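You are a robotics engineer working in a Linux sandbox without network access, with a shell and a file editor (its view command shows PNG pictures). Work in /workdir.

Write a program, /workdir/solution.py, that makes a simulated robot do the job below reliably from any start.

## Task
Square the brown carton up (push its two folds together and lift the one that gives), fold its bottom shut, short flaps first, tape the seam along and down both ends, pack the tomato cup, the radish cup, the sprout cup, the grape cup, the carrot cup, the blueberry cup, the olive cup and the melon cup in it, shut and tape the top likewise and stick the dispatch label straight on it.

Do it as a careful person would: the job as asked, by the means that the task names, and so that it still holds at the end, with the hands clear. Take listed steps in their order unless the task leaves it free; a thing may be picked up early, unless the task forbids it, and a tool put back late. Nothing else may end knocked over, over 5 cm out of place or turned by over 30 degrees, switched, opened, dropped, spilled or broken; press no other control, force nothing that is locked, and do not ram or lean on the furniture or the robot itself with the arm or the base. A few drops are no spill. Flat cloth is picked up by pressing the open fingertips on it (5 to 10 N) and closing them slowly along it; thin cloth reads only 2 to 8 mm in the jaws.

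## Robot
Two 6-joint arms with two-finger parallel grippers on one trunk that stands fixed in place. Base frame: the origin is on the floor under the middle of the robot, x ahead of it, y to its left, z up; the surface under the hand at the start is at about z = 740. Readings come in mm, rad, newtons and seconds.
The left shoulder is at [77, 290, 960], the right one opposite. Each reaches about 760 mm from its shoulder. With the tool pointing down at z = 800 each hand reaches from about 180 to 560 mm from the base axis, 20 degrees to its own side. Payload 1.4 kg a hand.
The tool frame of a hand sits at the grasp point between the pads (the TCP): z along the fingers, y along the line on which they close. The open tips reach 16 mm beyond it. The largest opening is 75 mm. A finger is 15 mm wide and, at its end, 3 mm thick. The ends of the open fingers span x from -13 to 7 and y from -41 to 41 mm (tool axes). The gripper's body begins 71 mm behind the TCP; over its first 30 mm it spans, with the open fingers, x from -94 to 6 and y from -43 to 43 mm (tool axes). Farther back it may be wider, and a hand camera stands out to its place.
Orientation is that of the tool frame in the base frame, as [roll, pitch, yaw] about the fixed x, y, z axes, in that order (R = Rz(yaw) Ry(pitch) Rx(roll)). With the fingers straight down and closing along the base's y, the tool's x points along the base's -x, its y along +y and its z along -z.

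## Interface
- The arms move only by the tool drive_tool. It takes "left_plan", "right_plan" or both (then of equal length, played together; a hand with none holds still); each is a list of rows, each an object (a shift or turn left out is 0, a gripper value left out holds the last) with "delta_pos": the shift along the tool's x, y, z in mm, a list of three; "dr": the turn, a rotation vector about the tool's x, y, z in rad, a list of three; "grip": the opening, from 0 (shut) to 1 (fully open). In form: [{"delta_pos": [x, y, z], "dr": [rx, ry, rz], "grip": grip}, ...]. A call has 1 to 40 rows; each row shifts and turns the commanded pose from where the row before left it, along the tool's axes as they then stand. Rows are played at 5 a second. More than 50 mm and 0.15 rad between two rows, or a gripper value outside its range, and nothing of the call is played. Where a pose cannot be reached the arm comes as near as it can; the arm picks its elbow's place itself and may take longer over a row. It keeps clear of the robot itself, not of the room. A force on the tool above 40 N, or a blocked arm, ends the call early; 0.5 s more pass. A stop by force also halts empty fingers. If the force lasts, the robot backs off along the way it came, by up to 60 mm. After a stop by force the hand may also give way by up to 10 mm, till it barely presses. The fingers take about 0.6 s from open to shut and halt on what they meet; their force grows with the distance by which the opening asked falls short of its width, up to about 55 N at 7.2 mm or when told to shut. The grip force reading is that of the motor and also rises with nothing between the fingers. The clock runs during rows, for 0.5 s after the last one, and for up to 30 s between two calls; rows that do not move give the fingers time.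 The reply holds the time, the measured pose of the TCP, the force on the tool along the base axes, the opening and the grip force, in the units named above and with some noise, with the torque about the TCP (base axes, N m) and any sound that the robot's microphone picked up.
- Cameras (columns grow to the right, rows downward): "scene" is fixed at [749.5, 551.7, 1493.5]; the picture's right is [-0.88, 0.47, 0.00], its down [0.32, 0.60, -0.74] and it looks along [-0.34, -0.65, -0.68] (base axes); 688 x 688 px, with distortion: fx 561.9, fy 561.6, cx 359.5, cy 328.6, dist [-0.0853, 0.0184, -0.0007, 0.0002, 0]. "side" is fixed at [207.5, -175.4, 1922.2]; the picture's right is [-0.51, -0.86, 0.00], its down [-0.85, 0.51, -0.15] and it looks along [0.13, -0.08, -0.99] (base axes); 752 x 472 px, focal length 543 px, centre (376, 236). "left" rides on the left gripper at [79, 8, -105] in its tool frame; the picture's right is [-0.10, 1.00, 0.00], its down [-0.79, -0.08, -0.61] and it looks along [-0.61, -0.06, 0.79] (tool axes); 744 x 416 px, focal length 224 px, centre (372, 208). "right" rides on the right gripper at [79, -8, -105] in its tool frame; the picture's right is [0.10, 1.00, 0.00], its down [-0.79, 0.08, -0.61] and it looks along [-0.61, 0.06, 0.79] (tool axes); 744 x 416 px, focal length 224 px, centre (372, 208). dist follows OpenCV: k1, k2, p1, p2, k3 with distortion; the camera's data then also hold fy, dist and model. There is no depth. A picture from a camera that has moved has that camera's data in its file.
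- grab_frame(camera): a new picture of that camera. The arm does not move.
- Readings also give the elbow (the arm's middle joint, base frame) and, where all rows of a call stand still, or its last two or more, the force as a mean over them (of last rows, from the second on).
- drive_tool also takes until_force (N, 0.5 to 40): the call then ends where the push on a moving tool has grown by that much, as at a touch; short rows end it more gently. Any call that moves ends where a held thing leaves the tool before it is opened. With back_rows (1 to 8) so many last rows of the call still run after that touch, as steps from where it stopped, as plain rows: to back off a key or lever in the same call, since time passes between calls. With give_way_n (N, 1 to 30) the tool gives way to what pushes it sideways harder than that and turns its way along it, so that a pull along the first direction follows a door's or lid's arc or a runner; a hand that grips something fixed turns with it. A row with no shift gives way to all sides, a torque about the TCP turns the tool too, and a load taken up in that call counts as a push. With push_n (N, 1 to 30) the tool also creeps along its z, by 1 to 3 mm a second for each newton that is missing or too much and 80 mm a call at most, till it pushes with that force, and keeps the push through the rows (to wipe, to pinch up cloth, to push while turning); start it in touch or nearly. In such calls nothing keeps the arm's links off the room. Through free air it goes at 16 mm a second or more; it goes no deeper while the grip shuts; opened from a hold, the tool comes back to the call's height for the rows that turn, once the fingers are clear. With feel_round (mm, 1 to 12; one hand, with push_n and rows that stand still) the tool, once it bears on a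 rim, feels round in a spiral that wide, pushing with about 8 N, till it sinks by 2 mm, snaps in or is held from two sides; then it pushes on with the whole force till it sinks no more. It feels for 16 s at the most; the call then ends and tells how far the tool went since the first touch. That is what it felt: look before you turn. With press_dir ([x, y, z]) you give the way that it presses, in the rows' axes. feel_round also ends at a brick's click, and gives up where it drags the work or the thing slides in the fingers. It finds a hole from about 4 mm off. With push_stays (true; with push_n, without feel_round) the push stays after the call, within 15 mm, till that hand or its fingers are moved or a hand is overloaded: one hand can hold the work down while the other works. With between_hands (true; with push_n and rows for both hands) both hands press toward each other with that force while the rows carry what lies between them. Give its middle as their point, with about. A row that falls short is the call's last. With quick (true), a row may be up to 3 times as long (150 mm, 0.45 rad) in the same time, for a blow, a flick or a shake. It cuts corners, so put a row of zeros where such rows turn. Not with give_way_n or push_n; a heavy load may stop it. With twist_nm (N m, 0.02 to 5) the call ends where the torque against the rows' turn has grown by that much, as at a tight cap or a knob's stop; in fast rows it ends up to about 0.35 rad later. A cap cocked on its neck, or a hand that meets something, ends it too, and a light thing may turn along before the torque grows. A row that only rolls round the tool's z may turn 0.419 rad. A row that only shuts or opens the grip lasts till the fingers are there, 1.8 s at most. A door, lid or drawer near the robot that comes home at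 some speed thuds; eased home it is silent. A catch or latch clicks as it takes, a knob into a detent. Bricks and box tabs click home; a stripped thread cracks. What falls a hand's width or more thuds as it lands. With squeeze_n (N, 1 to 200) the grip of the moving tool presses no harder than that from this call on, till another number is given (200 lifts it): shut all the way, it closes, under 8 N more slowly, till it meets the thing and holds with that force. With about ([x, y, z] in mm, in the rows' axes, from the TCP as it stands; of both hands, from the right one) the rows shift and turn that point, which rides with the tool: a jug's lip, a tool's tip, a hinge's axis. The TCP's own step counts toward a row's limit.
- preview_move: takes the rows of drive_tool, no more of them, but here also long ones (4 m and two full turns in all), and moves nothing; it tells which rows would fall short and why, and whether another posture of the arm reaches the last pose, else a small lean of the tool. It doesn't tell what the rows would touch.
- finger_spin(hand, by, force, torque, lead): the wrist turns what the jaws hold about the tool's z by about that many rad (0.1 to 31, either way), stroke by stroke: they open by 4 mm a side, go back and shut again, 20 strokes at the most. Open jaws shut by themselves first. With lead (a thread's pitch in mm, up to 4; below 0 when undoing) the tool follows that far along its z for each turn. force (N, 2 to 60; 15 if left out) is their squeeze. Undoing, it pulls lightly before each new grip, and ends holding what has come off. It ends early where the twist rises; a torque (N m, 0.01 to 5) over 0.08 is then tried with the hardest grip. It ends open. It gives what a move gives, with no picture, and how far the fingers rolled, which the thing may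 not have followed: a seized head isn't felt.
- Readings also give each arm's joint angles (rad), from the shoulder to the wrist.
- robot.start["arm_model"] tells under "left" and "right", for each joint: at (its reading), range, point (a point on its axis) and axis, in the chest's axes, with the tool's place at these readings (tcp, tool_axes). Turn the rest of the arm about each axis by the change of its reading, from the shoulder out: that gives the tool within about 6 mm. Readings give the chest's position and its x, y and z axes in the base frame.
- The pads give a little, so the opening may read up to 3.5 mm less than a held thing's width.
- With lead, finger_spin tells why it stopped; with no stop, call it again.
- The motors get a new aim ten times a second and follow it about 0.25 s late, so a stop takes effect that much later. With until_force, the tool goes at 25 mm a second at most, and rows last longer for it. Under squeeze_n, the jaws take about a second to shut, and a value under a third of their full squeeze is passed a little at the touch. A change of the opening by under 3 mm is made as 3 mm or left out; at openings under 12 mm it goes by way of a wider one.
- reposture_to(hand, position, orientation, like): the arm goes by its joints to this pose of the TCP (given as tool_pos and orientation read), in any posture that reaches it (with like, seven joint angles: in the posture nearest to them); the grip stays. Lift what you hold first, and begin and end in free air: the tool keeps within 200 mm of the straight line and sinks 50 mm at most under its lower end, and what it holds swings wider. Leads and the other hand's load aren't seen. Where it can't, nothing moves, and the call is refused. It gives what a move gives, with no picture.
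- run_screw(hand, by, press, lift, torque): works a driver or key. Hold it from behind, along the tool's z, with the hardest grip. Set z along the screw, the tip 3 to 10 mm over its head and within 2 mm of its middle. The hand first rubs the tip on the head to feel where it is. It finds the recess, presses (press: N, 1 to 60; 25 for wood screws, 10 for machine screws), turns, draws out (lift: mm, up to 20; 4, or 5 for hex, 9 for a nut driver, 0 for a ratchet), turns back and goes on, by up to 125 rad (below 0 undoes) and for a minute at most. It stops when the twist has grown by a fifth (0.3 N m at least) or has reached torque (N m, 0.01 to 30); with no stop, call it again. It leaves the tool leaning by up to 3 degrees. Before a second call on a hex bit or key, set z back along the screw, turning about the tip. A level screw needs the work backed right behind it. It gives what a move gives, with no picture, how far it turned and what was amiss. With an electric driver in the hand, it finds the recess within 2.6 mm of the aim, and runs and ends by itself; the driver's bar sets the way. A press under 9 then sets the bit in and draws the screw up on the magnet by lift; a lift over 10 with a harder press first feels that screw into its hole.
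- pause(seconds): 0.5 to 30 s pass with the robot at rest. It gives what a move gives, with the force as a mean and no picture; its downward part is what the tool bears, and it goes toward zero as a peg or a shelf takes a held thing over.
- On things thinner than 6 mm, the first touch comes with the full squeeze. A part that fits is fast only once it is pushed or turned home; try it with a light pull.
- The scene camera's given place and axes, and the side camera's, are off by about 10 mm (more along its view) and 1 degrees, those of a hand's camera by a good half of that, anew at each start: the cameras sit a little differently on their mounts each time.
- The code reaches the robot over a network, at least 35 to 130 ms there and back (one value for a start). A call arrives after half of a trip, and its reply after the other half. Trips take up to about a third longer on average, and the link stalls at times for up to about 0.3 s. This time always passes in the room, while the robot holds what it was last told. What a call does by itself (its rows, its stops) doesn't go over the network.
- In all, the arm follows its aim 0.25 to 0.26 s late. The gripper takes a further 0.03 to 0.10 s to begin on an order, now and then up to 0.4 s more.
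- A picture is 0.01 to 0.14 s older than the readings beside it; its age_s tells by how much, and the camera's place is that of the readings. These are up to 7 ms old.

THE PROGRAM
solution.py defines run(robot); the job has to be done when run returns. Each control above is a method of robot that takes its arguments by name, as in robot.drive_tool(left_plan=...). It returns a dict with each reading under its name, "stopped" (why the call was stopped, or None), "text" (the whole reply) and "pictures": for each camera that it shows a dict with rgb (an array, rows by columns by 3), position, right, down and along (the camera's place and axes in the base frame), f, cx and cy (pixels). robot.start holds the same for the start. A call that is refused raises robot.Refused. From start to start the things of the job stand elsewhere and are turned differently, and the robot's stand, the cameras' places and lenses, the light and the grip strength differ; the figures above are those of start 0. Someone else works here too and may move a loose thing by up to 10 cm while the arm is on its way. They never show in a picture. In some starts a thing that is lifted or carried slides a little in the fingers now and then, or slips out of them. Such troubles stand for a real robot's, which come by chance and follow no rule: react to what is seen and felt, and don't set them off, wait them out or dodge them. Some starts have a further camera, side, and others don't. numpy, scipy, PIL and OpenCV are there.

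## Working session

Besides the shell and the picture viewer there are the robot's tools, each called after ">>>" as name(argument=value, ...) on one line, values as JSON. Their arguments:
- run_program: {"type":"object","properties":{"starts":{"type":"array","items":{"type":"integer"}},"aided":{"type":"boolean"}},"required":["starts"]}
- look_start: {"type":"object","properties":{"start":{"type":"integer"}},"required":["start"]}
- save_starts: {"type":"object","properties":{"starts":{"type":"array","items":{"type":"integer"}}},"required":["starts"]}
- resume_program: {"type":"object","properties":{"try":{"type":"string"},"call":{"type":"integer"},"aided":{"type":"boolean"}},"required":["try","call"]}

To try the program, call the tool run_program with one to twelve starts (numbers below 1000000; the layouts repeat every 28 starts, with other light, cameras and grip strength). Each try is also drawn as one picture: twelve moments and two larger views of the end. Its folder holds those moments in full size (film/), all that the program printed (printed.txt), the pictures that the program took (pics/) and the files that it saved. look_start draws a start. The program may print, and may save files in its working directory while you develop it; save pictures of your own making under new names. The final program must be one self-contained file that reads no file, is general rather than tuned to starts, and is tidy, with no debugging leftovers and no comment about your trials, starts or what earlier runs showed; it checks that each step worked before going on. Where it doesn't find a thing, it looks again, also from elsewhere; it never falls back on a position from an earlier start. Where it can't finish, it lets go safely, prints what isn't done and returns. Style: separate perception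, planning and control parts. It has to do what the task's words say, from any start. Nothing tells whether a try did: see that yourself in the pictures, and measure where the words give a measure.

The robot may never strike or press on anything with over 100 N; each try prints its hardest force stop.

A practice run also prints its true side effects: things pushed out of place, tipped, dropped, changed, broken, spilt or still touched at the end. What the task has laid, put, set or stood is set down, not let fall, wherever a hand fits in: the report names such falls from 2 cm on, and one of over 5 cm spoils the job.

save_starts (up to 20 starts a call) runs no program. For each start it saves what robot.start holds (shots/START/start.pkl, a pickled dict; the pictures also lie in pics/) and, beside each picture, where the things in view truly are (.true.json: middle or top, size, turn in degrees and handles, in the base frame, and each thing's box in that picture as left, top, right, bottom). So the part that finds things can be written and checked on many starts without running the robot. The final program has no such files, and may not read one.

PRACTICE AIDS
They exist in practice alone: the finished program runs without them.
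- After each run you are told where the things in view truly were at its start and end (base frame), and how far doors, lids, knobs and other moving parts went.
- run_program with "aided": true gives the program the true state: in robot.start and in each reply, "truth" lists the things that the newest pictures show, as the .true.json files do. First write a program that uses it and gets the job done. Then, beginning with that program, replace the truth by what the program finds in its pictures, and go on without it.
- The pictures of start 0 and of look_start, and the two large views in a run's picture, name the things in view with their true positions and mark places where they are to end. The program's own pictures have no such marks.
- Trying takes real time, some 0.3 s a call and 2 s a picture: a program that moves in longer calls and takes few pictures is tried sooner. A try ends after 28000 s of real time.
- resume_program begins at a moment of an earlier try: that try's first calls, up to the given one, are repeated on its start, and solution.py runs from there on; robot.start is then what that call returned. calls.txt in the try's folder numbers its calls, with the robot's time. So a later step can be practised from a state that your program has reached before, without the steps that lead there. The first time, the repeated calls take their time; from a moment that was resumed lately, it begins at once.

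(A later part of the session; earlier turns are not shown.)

```bash
cd /workdir && wc -l src/*.py && cat mk.sh dry.sh dryall.sh && cat src/80_job.py src/90_run.py
```

```text
   172 src/10_geometry.py
   132 src/20_kinematics.py
   113 src/30_body.py
   157 src/35_things.py
   183 src/40_views.py
    93 src/42_calibration.py
   140 src/44_outlines.py
   138 src/46_finding.py
   167 src/50_paths.py
   146 src/52_grips.py
   269 src/54_carton_moves.py
    13 src/56_tape_moves.py
    36 src/58_label_moves.py
   253 src/60_arms.py
   170 src/70_eyes.py
   153 src/72_handling.py
   232 src/74_carton_work.py
    58 src/76_taping.py
    42 src/78_labelling.py
   205 src/80_job.py
    16 src/90_run.py
  2888 total
#!/bin/bash
# usage: mk.sh exp.py  -> solution.py = src + harness + exp
cd /workdir; cat src/*.py dev/harness.py dev/truth.py "$@" > solution.py; python3 -m py_compile solution.py
#!/bin/bash
# dry.sh RUN CALL [lines]: dry run, shows warnings and the verdict
cd /workdir; python3 dev/fake.py $1 $2 > tmp/dry.txt 2>&1; rc=$?
grep -v "^$" tmp/dry.txt | grep "!!" | cut -c1-200 | head -5; tail -n ${3:-0} tmp/dry.txt | cut -c1-220
if [ $rc = 0 ]; then echo DRY OK; else grep -v '^ *[~^]*$' tmp/dry.txt | tail -n 6 | cut -c1-200; echo DRY FAIL; fi
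#!/bin/bash
# dryall.sh layouts...: dry runs, two at a time
cd /workdir; cp solution.py tmp/sol_all.py; export SOL=tmp/sol_all.py OMP_NUM_THREADS=1 OPENBLAS_NUM_THREADS=1
printf '%s\n' "$@" | xargs -P2 -I{} sh -c 'python3 dev/fake.py start {} > tmp/dry_{}.txt 2>&1'
for n in "$@"; do echo "$n: $(grep -c '!!' tmp/dry/$n/trace.txt) $( (grep -o '?? .*' tmp/dry/$n/trace.txt | cut -d: -f1,2; grep -o 'Trouble: the.*' tmp/dry_$n.txt) | sort | uniq -c | tr -s ' ' | tr '\n' ';' | cut -c1-250) $(grep -o 'FAILED.*' tmp/dry_$n.txt | cut -c1-120) $(tail -1 tmp/dry_$n.txt | grep -o 't=.*\|^[A-Za-z]*Error.*')"; done


# ================================================================= the job

class Job:
    """The steps, each with its check."""

    def __init__(self, robot):
        self.world = World()
        self.arms = Arms(robot, self.world)
        self.eyes = Eyes(self.arms)
        self.handling, self.folding = Handling(self.arms, self.eyes), Folding(self.arms, self.eyes)
        self.taping, self.labelling = Taping(self.arms, self.eyes), Labelling(self.arms, self.eyes)
        self.site = self.gun_home = self.gun_rest = None

    def steps(self):
        return [("find the things", self.survey), ("lay the tape gun ready", self.ready_gun),
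                ("square the carton up", self.square_up), ("stand it up", self.stand_up),
                ("shut and tape its bottom", self.seal_bottom), ("turn it over", self.turn_over),
                ("pack the cups", self.pack), ("shut and tape its top", self.seal_top),
                ("put the tape gun back", self.gun_back), ("stick the label on", self.label)]

    def free_hands(self):
        """Sets down what the hands hold, and takes them off the work."""
        arms = self.arms
        for hand in HANDS:
            if arms.load[hand].name in (None, "carton", "label"):
                arms.withdraw(hand)
        for hand in HANDS:
            self.handling.put_aside(hand, self.gun_rest)

    def insist(self, action, done, failure, tries=3):
        """Does an action till a check finds it done."""
        for _ in range(tries):
            try:
                action()
            except Trouble as trouble:
                print("Trouble:", trouble)
                self.free_hands()
            if done():
                return
        raise Trouble(failure)

    def survey(self):
        self.eyes.survey()
        self.site = plan_site(self.world)
        if max(norm(flat(self.site[:3, 3] - self.arms.kin[hand].base)) for hand in HANDS) > 580:
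            raise Trouble("no part of the table is in reach of both hands")

    def move_gun(self, G):
        def carry():
            self.handling.take_gun(CARRY_GRIP)
            self.handling.leave_gun(G, CARRY_GRIP)

        def there():
            far, angle = gap(self.eyes.gun(), G)
            return far < 25 and angle < 0.25

        self.insist(carry, there, "the tape gun does not get to its place")

    def ready_gun(self):
        self.gun_home = self.eyes.gun()
        shapes, _ = work_space(self.arms.kin, self.world.carton, self.site)
        self.gun_rest, _ = plan_gun_rest(self.arms.kin["right"], self.world, Room(self.world.groups()).without("gun"), shapes)
        self.move_gun(self.gun_rest)

    def make_room(self):
        shapes, hands = work_space(self.arms.kin, self.world.carton, self.site)
        self.handling.clear(np.vstack([hands, filling(shapes)]))

    def square_up(self):
        eyes, world = self.eyes, self.world

        def skew():
            plan = Squaring(world.carton, self.site)
            return eyes.carton(*HANDS, or_else=[plan.carton(other) for other in (2, 45, 88)]).skew

        def handy():
            far, angle = gap(eyes.carton(*HANDS).T, handy_place(world.carton, self.site).T)
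            return far < 18 and angle < 0.08

        def pop():
            self.make_room()
            if not handy():
                self.insist(lambda: self.folding.fetch(plan_fetch(self.arms.kin, world.carton, self.site)), handy,
                            "the flat carton does not slide")
            self.folding.pop(Squaring(world.carton, self.site))

        self.insist(pop, lambda: skew() > 20, "the carton does not open")
        self.insist(lambda: self.folding.bend_past_square(Squaring(world.carton, self.site)), lambda: skew() > 78,
                    "the carton does not stay square")

    def carry_carton(self, carry, goal, turned=False):
        """Has the carton carried to a pose, on another of its sides."""
        before = self.world.carton

        def there():
            carton = self.eyes.carton(*HANDS, or_else=[before, after])
            return carton.T[:3, 2] @ after.T[:3, 2] > 0.9 and gap(carton.T, after.T)[0] < 45

        after = before.but(goal).set_down()
        after = after.turned_over() if turned else after
        self.insist(lambda: carry(goal), there, "the carton does not turn as it should")

    def stand_up(self):
        self.carry_carton(self.folding.stand_up, self.site)

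    def turn_over(self):
        self.carry_carton(self.folding.lay_down, self.site @ pose(turn(X, -90), Y * 40), turned=True)
        self.carry_carton(self.folding.stand_up, shifted(self.site, Y * 55 - X * 10))

    def bent(self, hands, least, **failed):
        """Whether the upper flaps are bent by the least angles asked. They are as believed, or else near `failed`."""
        flaps = self.eyes.carton(*hands, or_else=[self.world.carton.but(**failed)]).upper
        return all(flaps[side] > angle for side, angle in least.items())

    def tape(self, hold, whole):
        def lay():
            self.arms.park("right")
            hold()
            if not self.bent(["right"], dict(near=80, far=80), near=55, far=55):
                raise Trouble("the long flaps are not shut")
            self.handling.take_gun(TAPING_GRIP)
            self.taping.lay_strip(whole)
            self.handling.leave_gun(self.gun_rest, TAPING_GRIP)

        self.insist(lay, lambda: self.bent(HANDS, dict(near=80, far=80), near=55, far=55) and self.eyes.taped(),
                    "the tape is not along the seam and down the end")

    def steer(self, goal, far, angle):
        def there():
            on_the_way = [before.but(blend(before.T, goal, s)).set_down() for s in (0, 0.25, 0.5, 0.75)]
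            return lies_near(self.eyes.carton(*HANDS, or_else=on_the_way).T, goal, far, angle)

        before = self.world.carton
        self.insist(lambda: self.folding.steer(goal), there, "the carton does not turn on the table")

    def seal(self, site):
        """Folds the long flaps over the short ones, and tapes the seam from both ends: only the right end can be
        taped with the carton held, so the carton is turned round in between."""
        def fold():
            shut = min(self.world.carton.upper.values()) > 80
            self.folding.hold_again() if shut else self.folding.shut_long_flaps()

        self.tape(fold, True)
        self.steer(site @ pose(turn(Z, 90)), 35, 15)
        self.world.carton = self.world.carton.turned_round()
        self.steer(site, 18, 5)
        self.tape(fold, False)

    def seal_bottom(self):
        self.insist(lambda: self.folding.crease_short_flaps(148),
                    lambda: self.bent(HANDS, dict(left=82, right=82), left=45, right=45), "the short flaps do not stay down")
        self.seal(self.site)

    def pack(self):
        for hand in HANDS:
            self.arms.park(hand)
        self.eyes.contents("left")
        for name, slot in zip(LID_COLOURS, SLOTS):
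            def inside():
                self.arms.park("right")
                return name in self.eyes.contents("left")

            if name not in self.world.packed:
                self.insist(lambda: self.handling.pack(name, slot), inside, "the %s cup is not in the carton" % name)

    def seal_top(self):
        goal = shifted(self.site, X * 20) @ pose(turn(Z, 2))

        def lock():
            self.folding.lock_short_flaps()
            self.folding.crease_far_flap()

        self.insist(lambda: self.folding.slide(goal), lambda: norm(flat(self.eyes.carton(*HANDS).T[:3, 3] - goal[:3, 3])) < 20,
                    "the carton does not slide")
        self.insist(lambda: self.folding.crease_short_flaps(100),
                    lambda: self.bent(HANDS, dict(left=50, right=50), left=20, right=20), "the short flaps do not bend")
        self.insist(lock, lambda: self.bent(HANDS, dict(left=78, right=78, far=35), left=65, right=65, far=15),
                    "the short flaps do not stay under the far one")
        self.seal(goal)

    def label(self):
        arms, world = self.arms, self.world

        def stick():
            spot = label_spot(world.carton)
            arms.park("left")
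            L = self.eyes.label()
            slant, first, last = plan_label(arms.kin["right"], arms.room("right"), L, spot)
            self.labelling.take(L, slant, first)
            self.labelling.lay(spot, slant, last)
            arms.park("right")
            self.labelling.rub_down(spot)

        def straight():
            self.eyes.carton("left")
            L = self.eyes.stuck_label()
            return L is not None and gap(L, label_spot(world.carton))[1] < math.radians(8)

        self.insist(stick, straight, "the label is not straight on the carton")
        arms.park("left")

    def gun_back(self):
        self.move_gun(self.gun_home)


def run(robot):
    job = Job(robot)
    steps = job.steps()
    try:
        while steps:
            steps[0][1]()
            steps.pop(0)
    except (Trouble, robot.Refused) as trouble:
        print("Stopped: %s. Not done: %s." % (trouble, ", ".join(name for name, _ in steps)))
        with contextlib.suppress(Trouble, robot.Refused):
            job.free_hands()
    for hand in HANDS:
        with contextlib.suppress(Trouble, robot.Refused):
            job.arms.park(hand)
```

```bash
cd /workdir && cat src/56_tape_moves.py src/76_taping.py
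```

```text
# ======================================================== planning: the tape's way

def tape_touch(carton, grip, face, s, slope, off=0.0):
    """The gun's roller on the carton: `s` mm down the right wall, `s` degrees round its edge, or at x = s on the top.
    The gun's handle leads, and rises from the level by `slope` degrees."""
    top, end = HALF_HEIGHT + BOARD / 2, HALF_LENGTH + BOARD
    spot, normal = {"right": (vec(end, 0, top - s), X), "right edge": (vec(end, 0, top), X * cosd(s) + Z * sind(s)),
                    "top": (vec(s, 0, top), Z)}[face]
    u, v = X * cosd(slope) - Z * sind(slope), X * sind(slope) + Z * cosd(slope)
    G = carton.T @ tool_at(spot + normal * (ROLLER_RADIUS + off), np.column_stack([u, v, cross(u, v)]), ROLLER)
    return Touch(G @ grip, apply(G, ROLLER), -carton.T[:3, :3] @ normal, None)


# ======================================================= control: taping

class Taping:
    """Lays a strip up the right wall and along the seam, while the left hand holds the carton."""

    def __init__(self, arms, eyes):
        self.arms, self.eyes, self.world = arms, eyes, arms.world
        self.grip, self.bias = TAPING_GRIP, np.zeros(3)

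    def aim(self, face, s, slope, force=0.0, off=0.0):
        touch = tape_touch(self.world.carton, self.grip, face, s, slope, off)
        return shifted(touch.pressing(self.arms.kin["right"], force), self.bias)

    def miss(self, face, s, slope, force=0.0, off=0.0):
        """What the roller lacks of a station."""
        roller = apply(self.arms.read("right") @ inv(self.grip), ROLLER)
        return tape_touch(self.world.carton, self.grip, face, s, slope, off).place - roller

    def roll(self, *stations, step=5.0):
        """Takes the roller through the stations, and steers it back to the seam."""
        self.arms.move("right", *[self.aim(*station) for station in stations], step=step, swing=0.06)
        across = self.world.carton.T[:3, 1]
        self.bias += across * np.clip(0.6 * self.miss(*stations[-1]) @ across, -6, 6)

    def start_strip(self):
        self.bias = np.zeros(3)
        depth, slope = (70, 115) if self.world.carton.T[2, 3] > TABLE + 100 else (65, 107)
        self.arms.travel("right", self.aim("right", depth - 8, slope, 0, 30), pace=0.6)
        self.roll(("right", depth, slope, 0, 12), ("right", depth, slope, 0, 4), step=8)
        self.roll(("right", depth, slope, 6), step=8)
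        self.roll(("right", 35, 111, 6))
        self.roll(("right", 3, 115, 6))
        self.roll(("right", -2, 115), step=6)
        self.roll(("right edge", 30, 115, 0, 6), ("top", 135, 115, 0, 8))
        self.roll(("top", 115, 115, 0, 6), ("top", 115, 115, 1))
        self.roll(("top", 113, 115, 8))
        self.roll(("top", 90, 105, 8))
        self.roll(("top", 60, 85, 9))

    def lay_strip(self, whole):
        """Up the right wall and onto the top, or along the whole of it. The left hand gives way as the gun comes."""
        arms, stations = self.arms, ((0, 70), (-50, 62), (-85, 57), (-112, 55)) if whole else ((45, 80),)
        self.start_strip()
        lifted = shifted(arms.read("left"), Z * 15)
        arms.move("left", lifted, shifted(lifted, Z * 35 - self.world.carton.T[:3, 0] * 150), step=12)
        arms.park("left")
        for station in stations:
            self.roll(("top", *station, 9), step=6)
        self.cut(*stations[-1])

    def cut(self, x, slope):
        """Lifts the gun till the tape parts."""
        for off in (8, 55, 95, 120):
            self.roll(("top", x, slope + (92 - slope) * min(1, off / 95), 0, off), step=10)
            if "snap" in self.arms.heard and off > 50:
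                break
```

```bash
cd /workdir && cat src/74_carton_work.py
```

```text
# ================================================= control: shaping the carton

class Folding:
    """Squares the carton up, turns it, and folds its flaps."""

    def __init__(self, arms, eyes):
        self.arms, self.eyes, self.world = arms, eyes, arms.world

    def squeeze(self, plan, stations, step):
        """Takes both tips through the stations, pushing toward each other."""
        for *tips, force, downward in stations:
            pushes = plan.along * force - Z * downward, -plan.along * force
            self.arms.both([[self.arms.kin[hand].loaded(T, push, apply(T, TIP)) for hand, T, push in zip(HANDS, tips, pushes)]], step=step)

    def come_beside_folds(self, plan):
        arms, before = self.arms, self.world.carton
        for hand, T in zip(HANDS, plan.beside_folds(90)):
            arms.travel(hand, T, grip=0)
        if self.eyes.fit([*map(arms.look, HANDS), *self.eyes.fixed_views()]) and gap(before.T, self.world.carton.T)[0] > 10:
            raise Trouble("the carton has been moved")
        arms.both([plan.beside_folds(22)])
        for hand, T in zip(HANDS, plan.beside_folds(22)):
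            arms.settle(hand, T)
        arms.both([[shifted(arms.aim[hand], -Z * 22) for hand in HANDS]], step=10)

    def fetch(self, stages):
        self.come_beside_folds(stages[0])
        for stage in stages:
            self.squeeze(stage, [stage.pinch()], 6)
        self.arms.both([stages[-1].beside_folds(height) for height in (3, 25, 90)], step=12)
        self.world.carton = stages[-1].carton(2)

    def pop(self, plan):
        arms = self.arms
        self.come_beside_folds(plan)
        self.squeeze(plan, plan.pop(), 5)
        self.squeeze(plan, [plan.rise(*key) for key in ((30, 12), (45, 10), (60, 9), (75, 8), (90, 7), (105, 6))], 12)
        self.squeeze(plan, [plan.rise(skew, 0) for skew in (80, 55, 30)], 14)
        off = shifted(arms.aim["right"], plan.along * 40)
        arms.move("right", off, shifted(off, plan.along * 10 + Z * 50))
        self.world.carton = plan.carton(42, plan.slide)

    def bend_past_square(self, plan):
        """With the left tip as a stop, raises the right wall; then presses the tube over from above."""
        arms, kin, along = self.arms, self.arms.kin["right"], plan.along
        start = self.world.carton.skew

        def lean_on(touch, ahead, downward):
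            T, place = touch
            arms.move("right", kin.loaded(T, -along * ahead - Z * downward, place), step=10)

        arms.travel("left", plan.tip(-25, 60, 40), grip=0)
        arms.move("left", plan.tip(-12, 14, 40), step=15)
        arms.settle("left", plan.tip(-12, 14, 40))
        arms.move("left", shifted(arms.aim["left"], along * 10 - Z * 2))
        arms.travel("right", shifted(plan.finger_on_wall(start, 170, 50)[0], along * 40 + Z * 30), grip=FULL_OPENING)
        arms.move("right", plan.finger_on_wall(start, 145, 50)[0], step=15)
        for skew, radius in ((55, 130), (70, 135), (85, 140), (101, 140)):
            lean_on(plan.finger_on_wall(max(skew, start), radius, 48), 3, 0)
        lean_on(plan.cradle(101), 2, 7)
        arms.move("left", plan.tip(-30, 20, 40), plan.tip(-60, 90, 40), plan.tip(-190, 200, 20))
        for skew, force in ((113, 7), (126, 5), (135, 3)):
            lean_on(plan.cradle(skew), 1.5, force)
        arms.pause(8)
        last = plan.cradle(85)[0]
        arms.move("right", *[plan.cradle(skew)[0] for skew in (125, 110, 95)],
                  *[shifted(last, (Z + along) * off) for off in (30, 70)], step=15)
        self.world.carton = plan.carton(86)

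    def stand_up(self, goal):
        """Takes the lying carton by its uppermost flap and stands it at the goal."""
        arms, carton = self.arms, self.world.carton
        room = Room(self.world.groups()).without(*carton.groups())
        plans = {hand: plan_stand_up(arms.kin[hand], hand, carton, room, goal) for hand in HANDS}
        hand = min(HANDS, key=lambda hand: plans[hand][0])
        poses = plans[hand][1]
        arms.park(OTHER[hand])
        arms.travel(hand, backed(poses[0], 60), grip=55)
        arms.move(hand, poses[0], step=12)
        arms.grip(hand, 0, 2, squeeze_n=200)
        if not 1.2 < arms.opening(hand) < 6:
            raise Trouble("the carton's flap is not in the fingers")
        arms.load[hand] = FLAP_LOAD
        arms.move(hand, *poses[1:], step=15, swing=0.08)
        arms.let_go(hand, 50)
        self.world.carton = carton.but(goal).set_down()
        arms.move(hand, backed(poses[-1], 55), step=15)

    def carry_by_tips(self, plan, goal, force):
        """Presses both hands' shut tips on the carton, and leads them through the planned touches."""
        arms, carton = self.arms, self.world.carton
        stations = plan(arms.kin, carton, Room(self.world.groups()).without(*carton.groups()), goal)
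        for hand, touch in zip(HANDS, stations[0]):
            arms.travel(hand, touch.off(30), grip=0)
        arms.both([[touch.off(8) for touch in stations[0]]], step=12)
        pressed = [[touch.pressing(arms.kin[hand], force) for hand, touch in zip(HANDS, touches)] for touches in stations]
        arms.both(pressed[:1], step=4)
        arms.both(pressed[1:], step=6)
        arms.both([[touch.off(distance) for touch in stations[-1]] for distance in (3, 30)], step=10)
        self.world.carton = carton.but(goal).set_down()

    def lay_down(self, goal):
        """Takes the standing carton between both hands and lays it on its far wall."""
        self.carry_by_tips(plan_lay_down, goal, 6)
        self.world.carton = self.world.carton.turned_over()

    def steer(self, goal):
        """Turns the taped carton on the table."""
        self.carry_by_tips(plan_steering, goal, 9)

    def slide(self, goal):
        """Draws the open carton over the table by its short flaps."""
        arms, carton = self.arms, self.world.carton
        moved = carton.but(goal).set_down()
        first, last = ([short_flap_grip(c, hand) for hand in HANDS] for c in (carton, moved))
        for hand, T in zip(HANDS, first):
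            arms.travel(hand, shifted(T, Z * 65), grip=45)
        arms.both([first], step=15)
        arms.both([first] * 2, grips=dict.fromkeys(HANDS, 0), squeeze_n=200)
        if not all(1.2 < arms.opening(hand) < 6 for hand in HANDS):
            raise Trouble("the carton's flaps are not in the fingers")
        arms.both([last], step=10)
        arms.both([last] * 2, grips=dict.fromkeys(HANDS, 40))
        self.world.carton = moved
        arms.both([[shifted(T, Z * 65) for T in last]])

    def press_through(self, stations, force):
        """Leads both hands through their touches, each pushing as hard as it takes to keep up."""
        arms, forces = self.arms, dict.fromkeys(HANDS, force)
        for k, touches in enumerate(stations):
            for _ in range(4):
                arms.both([[touch.pressing(arms.kin[hand], forces[hand] * (1 if k else 0.5)) for hand, touch in zip(HANDS, touches)]],
                          step=8, swing=0.08, grips={hand: touch.opening for hand, touch in zip(HANDS, touches)})
                lags = [0.0]
                for hand, touch in zip(HANDS, touches if k else []):
                    point = apply(inv(touch.T), touch.place)
                    lags.append((touch.place - apply(arms.read(hand), point)) @ touch.push)
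                    give = (apply(touch.pressing(arms.kin[hand], 1), point) - touch.place) @ touch.push
                    forces[hand] = float(np.clip(forces[hand] + 0.7 * lags[-1] / (give + 0.4), 2, 10))
                if max(lags) < 5:
                    break

    def hook_short_flaps(self, last):
        arms, carton = self.arms, self.world.carton
        for hand in HANDS:
            arms.travel(hand, hook(carton, hand, 0, 30, 70).T, grip=56)
        self.press_through([[hook(carton, hand, angle) for hand in HANDS] for angle in (*range(0, last, 15), last)], 5)

    def crease_short_flaps(self, angle):
        """Bends both short flaps in, and holds them till they have taken the bend."""
        arms, carton, rest = self.arms, self.world.carton, 0.6 * angle
        self.hook_short_flaps(angle)
        arms.pause(12)
        arms.both([[hook(carton, hand, a).T for hand in HANDS] for a in np.linspace(angle, rest, 5)[1:]], step=15)
        arms.both([[shifted(hook(carton, hand, rest).T, Z * up - carton.T[:3, 0] * SIDE[hand] * out) for hand in HANDS]
                   for up, out in ((30, 10), (90, 70))])
        self.world.carton = carton.but(left=rest, right=rest, skew=90)

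    def lock_short_flaps(self):
        """Short flaps that have sprung up would jam the long ones. So the hands hold them down, and bend the far
        flap over them."""
        arms, carton = self.arms, self.world.carton

        def lean_on(short, far, downward, inward, slack=0.0):
            touches = [straddle(carton, hand, short, far, slack) for hand in HANDS]
            aims = [arms.kin[hand].loaded(tip.pressing(arms.kin[hand], downward), edge.push * inward, edge.place)
                    for hand, (tip, edge) in zip(HANDS, touches)]
            arms.both([aims], step=6, swing=0.05, grips=dict.fromkeys(HANDS, touches[0][0].opening))

        bent = float(np.clip(carton.upper["far"], 0, 40))
        start = [straddle(carton, hand, 52, bent, 30)[0].T for hand in HANDS]
        for hand, T in zip(HANDS, start):
            arms.travel(hand, backed(T, 75), grip=FULL_OPENING)
        arms.both([start], step=12)
        for short, force in ((75, 3), (98, 9)):
            lean_on(short, bent, force, 0, 30)
        for far in (2, 10, 18, 26, 34, 42, 48):
            lean_on(98, max(far, bent), 9, min(3.2, 1 + far / 15))
        self.world.carton = carton.but(left=90, right=90, far=46)

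    def crease_far_flap(self):
        """The right hand takes the far flap over from both, and creases it."""
        arms, carton, kin = self.arms, self.world.carton, self.arms.kin["right"]

        def leave(hand, far):
            touch = straddle(carton, hand, 88, far, 14)[0]
            arms.move(hand, touch.T, step=8, grip=touch.opening)
            arms.move(hand, backed(touch.T, 100), step=14)

        leave("right", 46)
        first = far_hook(carton, 46)
        arms.travel("right", shifted(first.T, Z * 45), grip=first.opening)
        arms.move("right", first.off(10), step=12)
        arms.settle("right", first.off(10))
        for angle, force in ((46, 5), (52, 9), (54, 9)):
            arms.move("right", far_hook(carton, angle).pressing(kin, force), step=6)
        leave("left", 46)
        for angle, force in ((60, 9), (75, 9), (88, 10)):
            arms.move("right", far_hook(carton, angle).pressing(kin, force), step=8)
        arms.pause(6)
        arms.move("right", *[far_hook(carton, angle).T for angle in (80, 65, 50)], shifted(far_hook(carton, 50).T, Z * 60), step=12)
        self.world.carton = carton.but(far=50)

    def hold_long_flaps(self):
        arms, carton = self.arms, self.world.carton
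        angle, slope, force = LONG_FLAP_KEYS["far"][-1]
        arms.move("left", shifted(flat_press(carton, "far", angle, slope).pressing(arms.kin["left"], force), -Z * 10), step=5, swing=0.05)
        self.world.carton = carton.but(near=90, far=90)

    def hold_again(self):
        angle, slope, _ = LONG_FLAP_KEYS["far"][-1]
        self.arms.travel("left", flat_press(self.world.carton, "far", angle, slope, 40).T, grip=34)
        self.hold_long_flaps()

    def press_long_flap(self, side):
        arms, carton, keys = self.arms, self.world.carton, LONG_FLAP_KEYS[side]
        arms.travel("left", flat_press(carton, side, 0, keys[0][1], 30).T, grip=34)
        for angle, slope, force in keys:
            touch = flat_press(carton, side, angle, slope, 8 if angle < 40 else 0)
            arms.move("left", touch.pressing(arms.kin["left"], force), step=8, swing=0.08)

    def shut_long_flaps(self):
        """Creases the near flap, folds the far one, and stays with the left hand on both."""
        arms, carton = self.arms, self.world.carton
        self.press_long_flap("near")
        arms.pause(6)
        arms.move("left", *[flat_press(carton, "near", *key).T for key in ((78, -4), (60, 0), (50, 3, 15), (50, 3, 70))], step=12)
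        self.world.carton = carton.but(near=50)
        self.press_long_flap("far")
        self.hold_long_flaps()
```

```bash
cd /workdir && cat src/60_arms.py && cat dev/x8.py && ./mk.sh dev/x8.py && time ./dry.sh start 1 12
```

```text
# ================================================================= control

def between(start, poses, step, swing):
    """Evenly spaced poses from the start through the given ones."""
    out = []
    for goal in poses:
        far, angle = gap(start, goal)
        count = max(1, math.ceil(far / step - 1e-6), math.ceil(angle / swing - 1e-6))
        out += [blend(start, goal, (k + 1) / count) for k in range(count)]
        start = goal
    return out


class Arms:
    """Both arms and the cameras. All poses that go in and out are true ones, in the base frame."""

    def __init__(self, robot, world):
        self.robot, self.world, self.state = robot, world, robot.start
        self.nominal = {hand: Kinematics(robot.start, hand) for hand in HANDS}
        self.calibration = Calibration(self.nominal)
        self.command = {hand: self.reading(hand) for hand in HANDS}
        self.aim, self.heard, self.adrift = {}, "", set()
        self.load = dict.fromkeys(HANDS, NO_LOAD)
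        self.recalibrated()

    @property
    def kin(self):
        return self.calibration.kin

    def recalibrated(self):
        self.aim = {hand: self.true_pose(hand, self.command[hand]) for hand in HANDS}

    def reading(self, hand):
        R = Rotation.from_euler("xyz", self.state[hand + "_orientation"]).as_matrix()
        return pose(R, self.state[hand + "_tool_pos"])

    def motor_angles(self, hand, reading):
        q, rough = self.nominal[hand].inverse(reading), np.array(self.state[hand + "_joint angles"])[Kinematics.USED]
        return rough if q is None or norm(q - rough) > 2.5 else q

    def load_on(self, hand, q):
        """The torques that the held thing's weight puts on the joints."""
        kin, load = self.nominal[hand], self.load[hand]
        return kin.torques(q, -Z * load.weight, apply(kin.forward(q), load.centre)) if load.weight else np.zeros(6)

    def sag(self, hand, q):
        return self.kin[hand].flex * (self.nominal[hand].weight_on(q) + self.load_on(hand, q))

    def bent_joints(self, hand, reading):
        q = self.motor_angles(hand, reading)
        return q + self.sag(hand, q)

    def true_pose(self, hand, reading):
        return self.kin[hand].forward(self.bent_joints(hand, reading))

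    def to_command(self, hand, T):
        q = self.kin[hand].inverse(T)
        if q is None:
            return self.command[hand] @ inv(self.aim[hand]) @ T
        return self.nominal[hand].forward(q - self.sag(hand, q) - self.load_on(hand, q) / Kinematics.STIFFNESS)

    def joints(self, hand):
        return self.bent_joints(hand, self.reading(hand))

    def read(self, hand):
        return self.true_pose(hand, self.reading(hand))

    def force(self, hand):
        return np.array(self.state[hand + "_ft_force"], float)

    def opening(self, hand):
        return float(self.state[hand + "_opening"])

    def tool_balls(self, hand, opening=None):
        return np.vstack([hand_balls(hand, self.opening(hand) if opening is None else opening), self.load[hand].balls])

    def balls(self, hand):
        return arm_balls(self.kin[hand], self.joints(hand), self.tool_balls(hand))

    def room(self, hand):
        """All that this hand has to keep clear of, with the other arm where it is now."""
        return Room(self.world.groups(), self.balls(OTHER[hand]))

    def look(self, camera):
        """A new picture, or None where the robot lacks that camera."""
        if camera not in self.robot.start["pictures"]:
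            return None
        reply = self.robot.grab_frame(camera=camera)
        self.state = {**self.state, **reply}
        view = View(camera, reply["pictures"][camera])
        if camera in HANDS:
            view.joints = self.motor_angles(camera, self.reading(camera))
            view.torques = self.nominal[camera].weight_on(view.joints) + self.load_on(camera, view.joints)
            view.mount = inv(self.reading(camera)) @ view.given
        self.calibration.correct(view)
        balls = np.vstack([self.balls(hand) for hand in HANDS])
        view.robot = balls[np.linalg.norm(balls[:, :3] - view.eye, axis=1) > 50]
        return view

    def pause(self, seconds):
        self.state = {**self.state, **self.robot.pause(seconds=seconds)}

    def row_to(self, hand, T):
        command = self.to_command(hand, T)
        step = inv(self.command[hand]) @ command
        far, angle = gap(np.eye(4), step)
        step = blend(np.eye(4), step, min(1.0, 49 / max(far, 1), 0.148 / max(angle, 0.01)))
        self.aim[hand], self.command[hand] = T, self.command[hand] @ step
        return {"delta_pos": step[:3, 3].tolist(), "dr": rotvec_of(step[:3, :3]).tolist()}

    def drive(self, paths, grips, options):
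        """One call of the robot. Gives the number of rows played, and why it ended early or None."""
        plans, commands = {}, {}
        for hand, path in paths.items():
            rows, commands[hand] = zip(*[(self.row_to(hand, T), self.command[hand]) for T in path])
            if grips.get(hand) is not None:
                rows[0]["grip"] = min(1.0, max(0.0, grips[hand] / FULL_OPENING))
            plans[hand + "_plan"] = list(rows)
        self.state = self.robot.drive_tool(**plans, **options)
        text, why, played = self.state["text"], self.state["stopped"], len(rows)
        self.heard += " ".join(line for line in text.split("\n") if line.startswith("heard"))
        if why:
            played = int(np.clip(int(re.search(r"\d+|$", why).group() or played), 1, played))
            for hand, path in paths.items():
                self.aim[hand], self.command[hand] = path[played - 1], commands[hand][played - 1]
            self.adrift.update(paths)
        self.resync(*[hand for hand in HANDS if hand + " hand" in (why or "") or hand + " hand out of reach" in text])
        return played, why or ("out of reach" if "out of reach" in text else None)

    def play(self, paths, grips=None, **options):
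        """Plays poses, one a row, for one hand or both. Gives None, or why the move ended early. The robot also stops
        where a finger merely loses touch; then the move goes on."""
        self.heard, aims, alarms = "", dict(self.aim), 0
        while any(paths.values()):
            count = max(map(len, paths.values()))
            paths = {hand: path + path[-1:] * (count - len(path)) for hand, path in paths.items()}
            played, why = self.drive({hand: path[:40] for hand, path in paths.items()}, grips or {}, options)
            if why and ("left the tool" not in why or alarms > 4):
                return why
            if why:
                hand, alarms = "left" if "left hand" in why else "right", alarms + 1
                self.check_hold(hand, 1.0)
                paths = {h: path + path[-1:] * 2 for h, path in {hand: [aims[hand]] * count, **paths}.items()}
            paths = {hand: path[played:] for hand, path in paths.items()}
        for hand in HANDS:
            self.check_hold(hand)
        return None

    def check_hold(self, hand, wait=0.0):
        load = self.load[hand]
        if load.width and wait:
            self.pause(wait)
        if self.opening(hand) < load.width - 0.01 and load.width:
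            self.load[hand] = NO_LOAD
            raise Slip("the %s has slipped out of the %s hand" % (load.name, hand))

    def resync(self, *hands):
        """After a stop, the robot's command is where its tool stands."""
        for hand in hands:
            self.command[hand], self.aim[hand] = self.reading(hand), self.read(hand)
            self.adrift.add(hand)

    def anchor(self, hand):
        """In free air, tells the robot outright where the hand is meant to be, as rows only tell it by how much to move."""
        command = self.command[hand]
        try:
            self.state = self.robot.reposture_to(hand=hand, position=command[:3, 3].tolist(), like=self.state[hand + "_joint angles"],
                                                 orientation=Rotation.from_matrix(command[:3, :3]).as_euler("xyz").tolist())
            self.adrift.discard(hand)
        except self.robot.Refused:
            pass

    def move(self, hand, *poses, step=25.0, swing=0.11, grip=None, **options):
        return self.play({hand: between(self.aim[hand], poses, step, swing)}, {hand: grip}, **options)

    def both(self, pairs, step=25.0, swing=0.11, grips=None, **options):
        """Moves both hands in step through pairs of poses (left, right)."""
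        paths, last = {hand: [] for hand in HANDS}, [self.aim[hand] for hand in HANDS]
        for pair in pairs:
            count = max(len(between(a, [b], step, swing)) for a, b in zip(last, pair))
            for hand, a, b in zip(HANDS, last, pair):
                paths[hand] += [blend(a, b, (k + 1) / count) for k in range(count)]
            last = pair
        return self.play(paths, grips, **options)

    def grip(self, hand, opening, rows=1, **options):
        return self.play({hand: [self.aim[hand]] * rows}, {hand: opening}, **options)

    def let_go(self, hand, opening):
        self.load[hand] = NO_LOAD
        self.move(hand, self.aim[hand])
        self.grip(hand, opening, 2)

    def withdraw(self, hand):
        """Takes an empty hand off whatever it touches."""
        if self.opening(hand) < 8 or self.load[hand].name:
            self.let_go(hand, self.opening(hand) + 15)
        if self.room(hand).clearance(self.balls(hand)) < 25:
            here = self.read(hand)
            self.move(hand, here, backed(here, 30), shifted(backed(here, 50), Z * 35), step=12)

    def park(self, hand):
        """Takes an arm to its own side, out of the way of the other and of the cameras."""
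        head = 75 * SIDE[hand]
        place = down(flat(self.kin[hand].base) + heading(head) * 270 + Z * 985, head, 12)
        if gap(self.aim[hand], place)[0] > 20:
            self.travel(hand, place)

    def settle(self, hand, goal, point=TIP, within=1.5, tries=3):
        """Makes up for the arm's friction and sag, till a point of the free hand is where the goal has it."""
        for _ in range(tries):
            miss = apply(goal, point) - apply(self.read(hand), point)
            if norm(miss) < within or norm(miss) > 25:
                break
            self.move(hand, shifted(self.aim[hand], 0.85 * miss))

    def travel(self, hand, goal, grip=None, room=None, pace=1.0):
        """Goes to a pose by a clear way; the fingers go to the given opening (mm) meanwhile."""
        kin = self.kin[hand]
        target = kin.inverse(goal)
        if kin.margin(target) < 0:
            raise Trouble("a pose is out of the %s arm's reach" % hand)
        balls = self.tool_balls(hand, max(self.opening(hand), grip or 0))
        room = room or self.room(hand)
        if room.clearance(arm_balls(kin, target, balls)) < 0:
            raise Trouble("something is in the %s arm's way" % hand)
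        for attempt in range(3):
            start = kin.inverse(self.aim[hand])
            start = self.joints(hand) if start is None else start
            way = PathPlanner(kin, room, balls, attempt).plan(start, target)
            if way is None:
                break
            rows, last, before = [], self.aim[hand], self.aim[hand]
            for a, b in zip(way, way[1:]):
                for s in np.linspace(0, 1, 2 + int(np.abs(b - a).max() / 0.012))[1:]:
                    T = kin.forward(a + (b - a) * s)
                    far, angle = gap(last, T)
                    if far > 36 * pace or angle > 0.125:
                        rows.append(before)
                        last = before
                    before = T
            rows = [self.aim[hand]] + between(self.aim[hand], rows + [goal], 44, 0.14)
            why = self.play({hand: rows[1:]}, {hand: grip})
            misses = [far + 200 * angle for far, angle in (gap(self.read(hand), T) for T in rows)]
            if why is None and misses[-1] < 35:
                return self.anchor(hand) if hand in self.adrift else None
            self.resync(hand)
            at = int(np.argmin(misses))
            self.move(hand, *rows[max(0, at - 4):max(1, at)][::-1])
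            room = room.plus(**{"hitch %d" % attempt: [drum(pose(None, rows[min(at + 1, len(rows) - 1)][:3, 3]), 5, 5)]})
        raise Trouble("no clear way for the %s arm" % hand)


def run(robot):
    steps(robot)
[survey 2] [ready_gun 19] [square_up 135] [stand_up 149] [seal_bottom 312] [turn_over 339] [pack 558] [seal_top 760] [gun_back 775] [label 800] t=1416
DRY OK
real	1m0.300s
user	0m58.337s
sys	0m0.527s
```

```bash
cd /workdir && ls; ls -d runs/* 2>/dev/null | tail -5; cat tr.sh; cat dev/harness.py | head -120
```

```text
__pycache__
dev
dry.sh
dryall.sh
film.py
mk.sh
mont.py
pics
runs
shots
solution.py
src
start0
tmp
tr.sh
runs/104_start29
runs/105_start29
runs/106_start0
runs/107_start29
runs/108_start29
#!/bin/bash
# tr.sh RUN FROM TO [grep -v pattern]: trace lines between two calls
R=$(ls -d /workdir/runs/$1* | head -1)
awk -v a=$2 -v b=$3 '/^ *[0-9]+ +[0-9]+\.[0-9] /{n=$1} n>=a&&n<=b' $R/trace.txt | grep -v "${4:-^ *find_lids\| look \|hand_view\|park\|view_from}" | sed 's/  */ /g;s/\[ /[/g' | cut -c1-${W:-170}


# ------------------------------------------------------------- dev harness
import sys, pickle, os, glob, time, traceback
np.set_printoptions(precision=1, suppress=True, linewidth=220)


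class Spy:
    """Dev wrapper round the robot: logs calls, keeps the newest truth."""
    def __init__(self, robot):
        self.r = robot; self.Refused = robot.Refused; self.calls = 0; self.start = dict(robot.start); self.t = robot.start["t"]
        self.truth = {}; self.note(robot.start); self.dry = type(robot).__name__ == 'Fake'; self.arms = None; self.log = open("trace.txt", "w")
    def note(self, r):
        self.fresh = {t["name"]: t for t in r.get("truth", []) or []}
        self.truth.update(self.fresh); self.t = r.get("t", self.t)
    def grab_frame(self, camera):
        r = self.r.grab_frame(camera=camera); self.calls += 1; self.note(r)
        c = self.fresh.get("brown carton")
        print("%3d %5.1f look %s" % (self.calls, self.t, camera), " ".join("%s=%d" % ("".join(w[0] for w in n.split()[2:]), t["now"]) for n, t in self.fresh.items() if "now" in t), (c["centre"], c["yaw"], c["tilt"]) if c else "", file=self.log, flush=True)
        return r
    def pause(self, **k):
        self.calls += 1; r = self.r.pause(**k); self.note(r); return r
    def reposture_to(self, **k):
        r = self.r.reposture_to(**k); self.calls += 1; self.t = r["t"]; print("%3d %5.1f anchor %s" % (self.calls, self.t, k["hand"]), file=self.log); return r
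    def drive_tool(self, **k):
        r = self.r.drive_tool(**k); self.calls += 1; self.t = r["t"]
        f = sys._getframe(1)
        while f.f_code.co_name in ("drive", "g", "play", "move", "both", "grip", "settle", "travel", "travel_logged") and f.f_back: f = f.f_back
        s = "%3d %5.1f %-16s" % (self.calls, r["t"], "%s:%d" % (f.f_code.co_name[:14], f.f_lineno))
        keep = self.arms.state; self.arms.state = r
        for h in HANDS:
            if h + "_plan" in k:
                T = self.arms.read(h); A = self.arms.aim[h]
                s += " %s%s e%s a%.0f F%s o%.1f" % (h[0].upper(), np.round(T[:3, 3]).astype(int), np.round(T[:3, 3] - A[:3, 3]).astype(int), math.degrees(gap(T, A)[1]), np.round(r[h + "_ft_force"]).astype(int), r[h + "_opening"])
        self.arms.state = keep
        extra = [l for l in r["text"].split("\n") if l.strip() and not l.startswith(("t:", "left_", "right_", "stops so", "stopped in", "chest", "left joints", "right joints", "truth", "hardest"))]
        s += " " + (r["stopped"] or "")[:80] + " | ".join(extra)[:130]
        print(s, file=self.log, flush=True)
        if r["stopped"] and "until" not in " ".join(k): print(s[:27], r["stopped"][:60])
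        return r


def signature(state):
    return tuple(np.round(list(state["left_tool_pos"]) + list(state["right_tool_pos"]), 0)), state["t"]


def checkpoint(job, name):
    """Saves all that is needed to go on from the newest call."""
    spy = job.arms.robot
    open("ck_%d_%s.pkl" % (spy.calls, name), "wb").write(snapshot(job, name))
    print("[%s %d]" % (name, spy.calls), end=" ")


def moment(job):
    spy = job.arms.robot
    if spy.dry and spy.calls % 50 == 0: snapshot(job, None)
    if not spy.dry and spy.calls != getattr(spy, "noted", -1):
        spy.noted = spy.calls
        with open("moments.pkl", "ab") as f: pickle.dump((spy.t, signature(job.arms.state)[0], snapshot(job, DEV.get("done"))), f)


def snapshot(job, name):
    arms = job.arms; spy = arms.robot; cal = arms.calibration
    keep = cal.views, cal.sightings; cal.views, cal.sightings = [], []
    state = arms.state; arms.robot = None; arms.state = {k: v for k, v in state.items() if k != "pictures"}
    blob = pickle.dumps(dict(job=pickle_free({k: v for k, v in job.__dict__.items() if k in ("world", "arms") or type(v).__name__ not in globals() or type(v).__name__ in ("Carton", "Touch")}), calls=spy.calls, t=spy.t, sig=signature(state), name=name, cams=list(spy.start["pictures"]), truth=spy.truth))
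    arms.robot, arms.state = spy, state; cal.views, cal.sightings = keep
    return blob


def records(path):
    with open(path, "rb") as f:
        while True:
            try: yield pickle.load(f)
            except EOFError: return


def pickle_free(o):
    """Objects of this file's classes as plain data."""
    if type(o).__name__ in globals() and hasattr(o, "__dict__") and not isinstance(o, type):
        return {"__cls": type(o).__name__, "d": pickle_free(o.__dict__)}
    if isinstance(o, dict): return {k: pickle_free(v) for k, v in o.items()}
    if isinstance(o, (list, tuple)): return type(o)(pickle_free(v) for v in o)
    return o


def thaw(o):
    if isinstance(o, dict) and "__cls" in o:
        x = object.__new__(globals()[o["__cls"]]); x.__dict__.update(thaw(o["d"])); return x
    if isinstance(o, dict): return {k: thaw(v) for k, v in o.items()}
    if isinstance(o, (list, tuple)): return type(o)(thaw(v) for v in o)
    return o


def ck_robot():
    class R: start = pickle.load(open("/workdir/shots/0/start.pkl", "rb"))
    return R


def revive(ck, spy):
    saved = thaw(ck["job"]); job = Job(ck_robot()); arms = job.arms
    job.world.__dict__.update(saved.pop("world").__dict__); arms.__dict__.update({k: v for k, v in saved.pop("arms").__dict__.items() if k != "world"}); job.__dict__.update(saved)
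    arms.load = {h: l if isinstance(l, Load) else NO_LOAD for h, l in arms.load.items()}
    arms.nominal = arms.calibration.nominal; arms.robot = spy; spy.calls = ck["calls"]; spy.truth = {**ck["truth"], **spy.truth}
    spy.start["pictures"] = dict.fromkeys(ck["cams"])
    return job


def begin(robot):
    """A new job, or the one saved at the moment that is resumed. Also gives the name of the last step done."""
    spy = Spy(robot); last = None
    if spy.dry and robot.ck: job, last = revive(robot.ck, spy), robot.ck["name"]
    elif robot.start["t"] < 0.01: job = Job(spy)
    else:
        cks = [pickle.load(open(f, "rb")) for f in sorted(glob.glob("/workdir/runs/*/ck_*.pkl"))[::-1]]
        def off(t, sig): return abs(t - robot.start["t"]) + norm(np.subtract(sig, signature(robot.start)[0]))
        ck = min(cks, key=lambda c: off(c["t"], c["sig"][0])); best = off(ck["t"], ck["sig"][0])
        for f in sorted(glob.glob("/workdir/runs/*/moments.pkl"))[::-1]:
            if best < 2.5: break
            for t, sig, blob in records(f):
```

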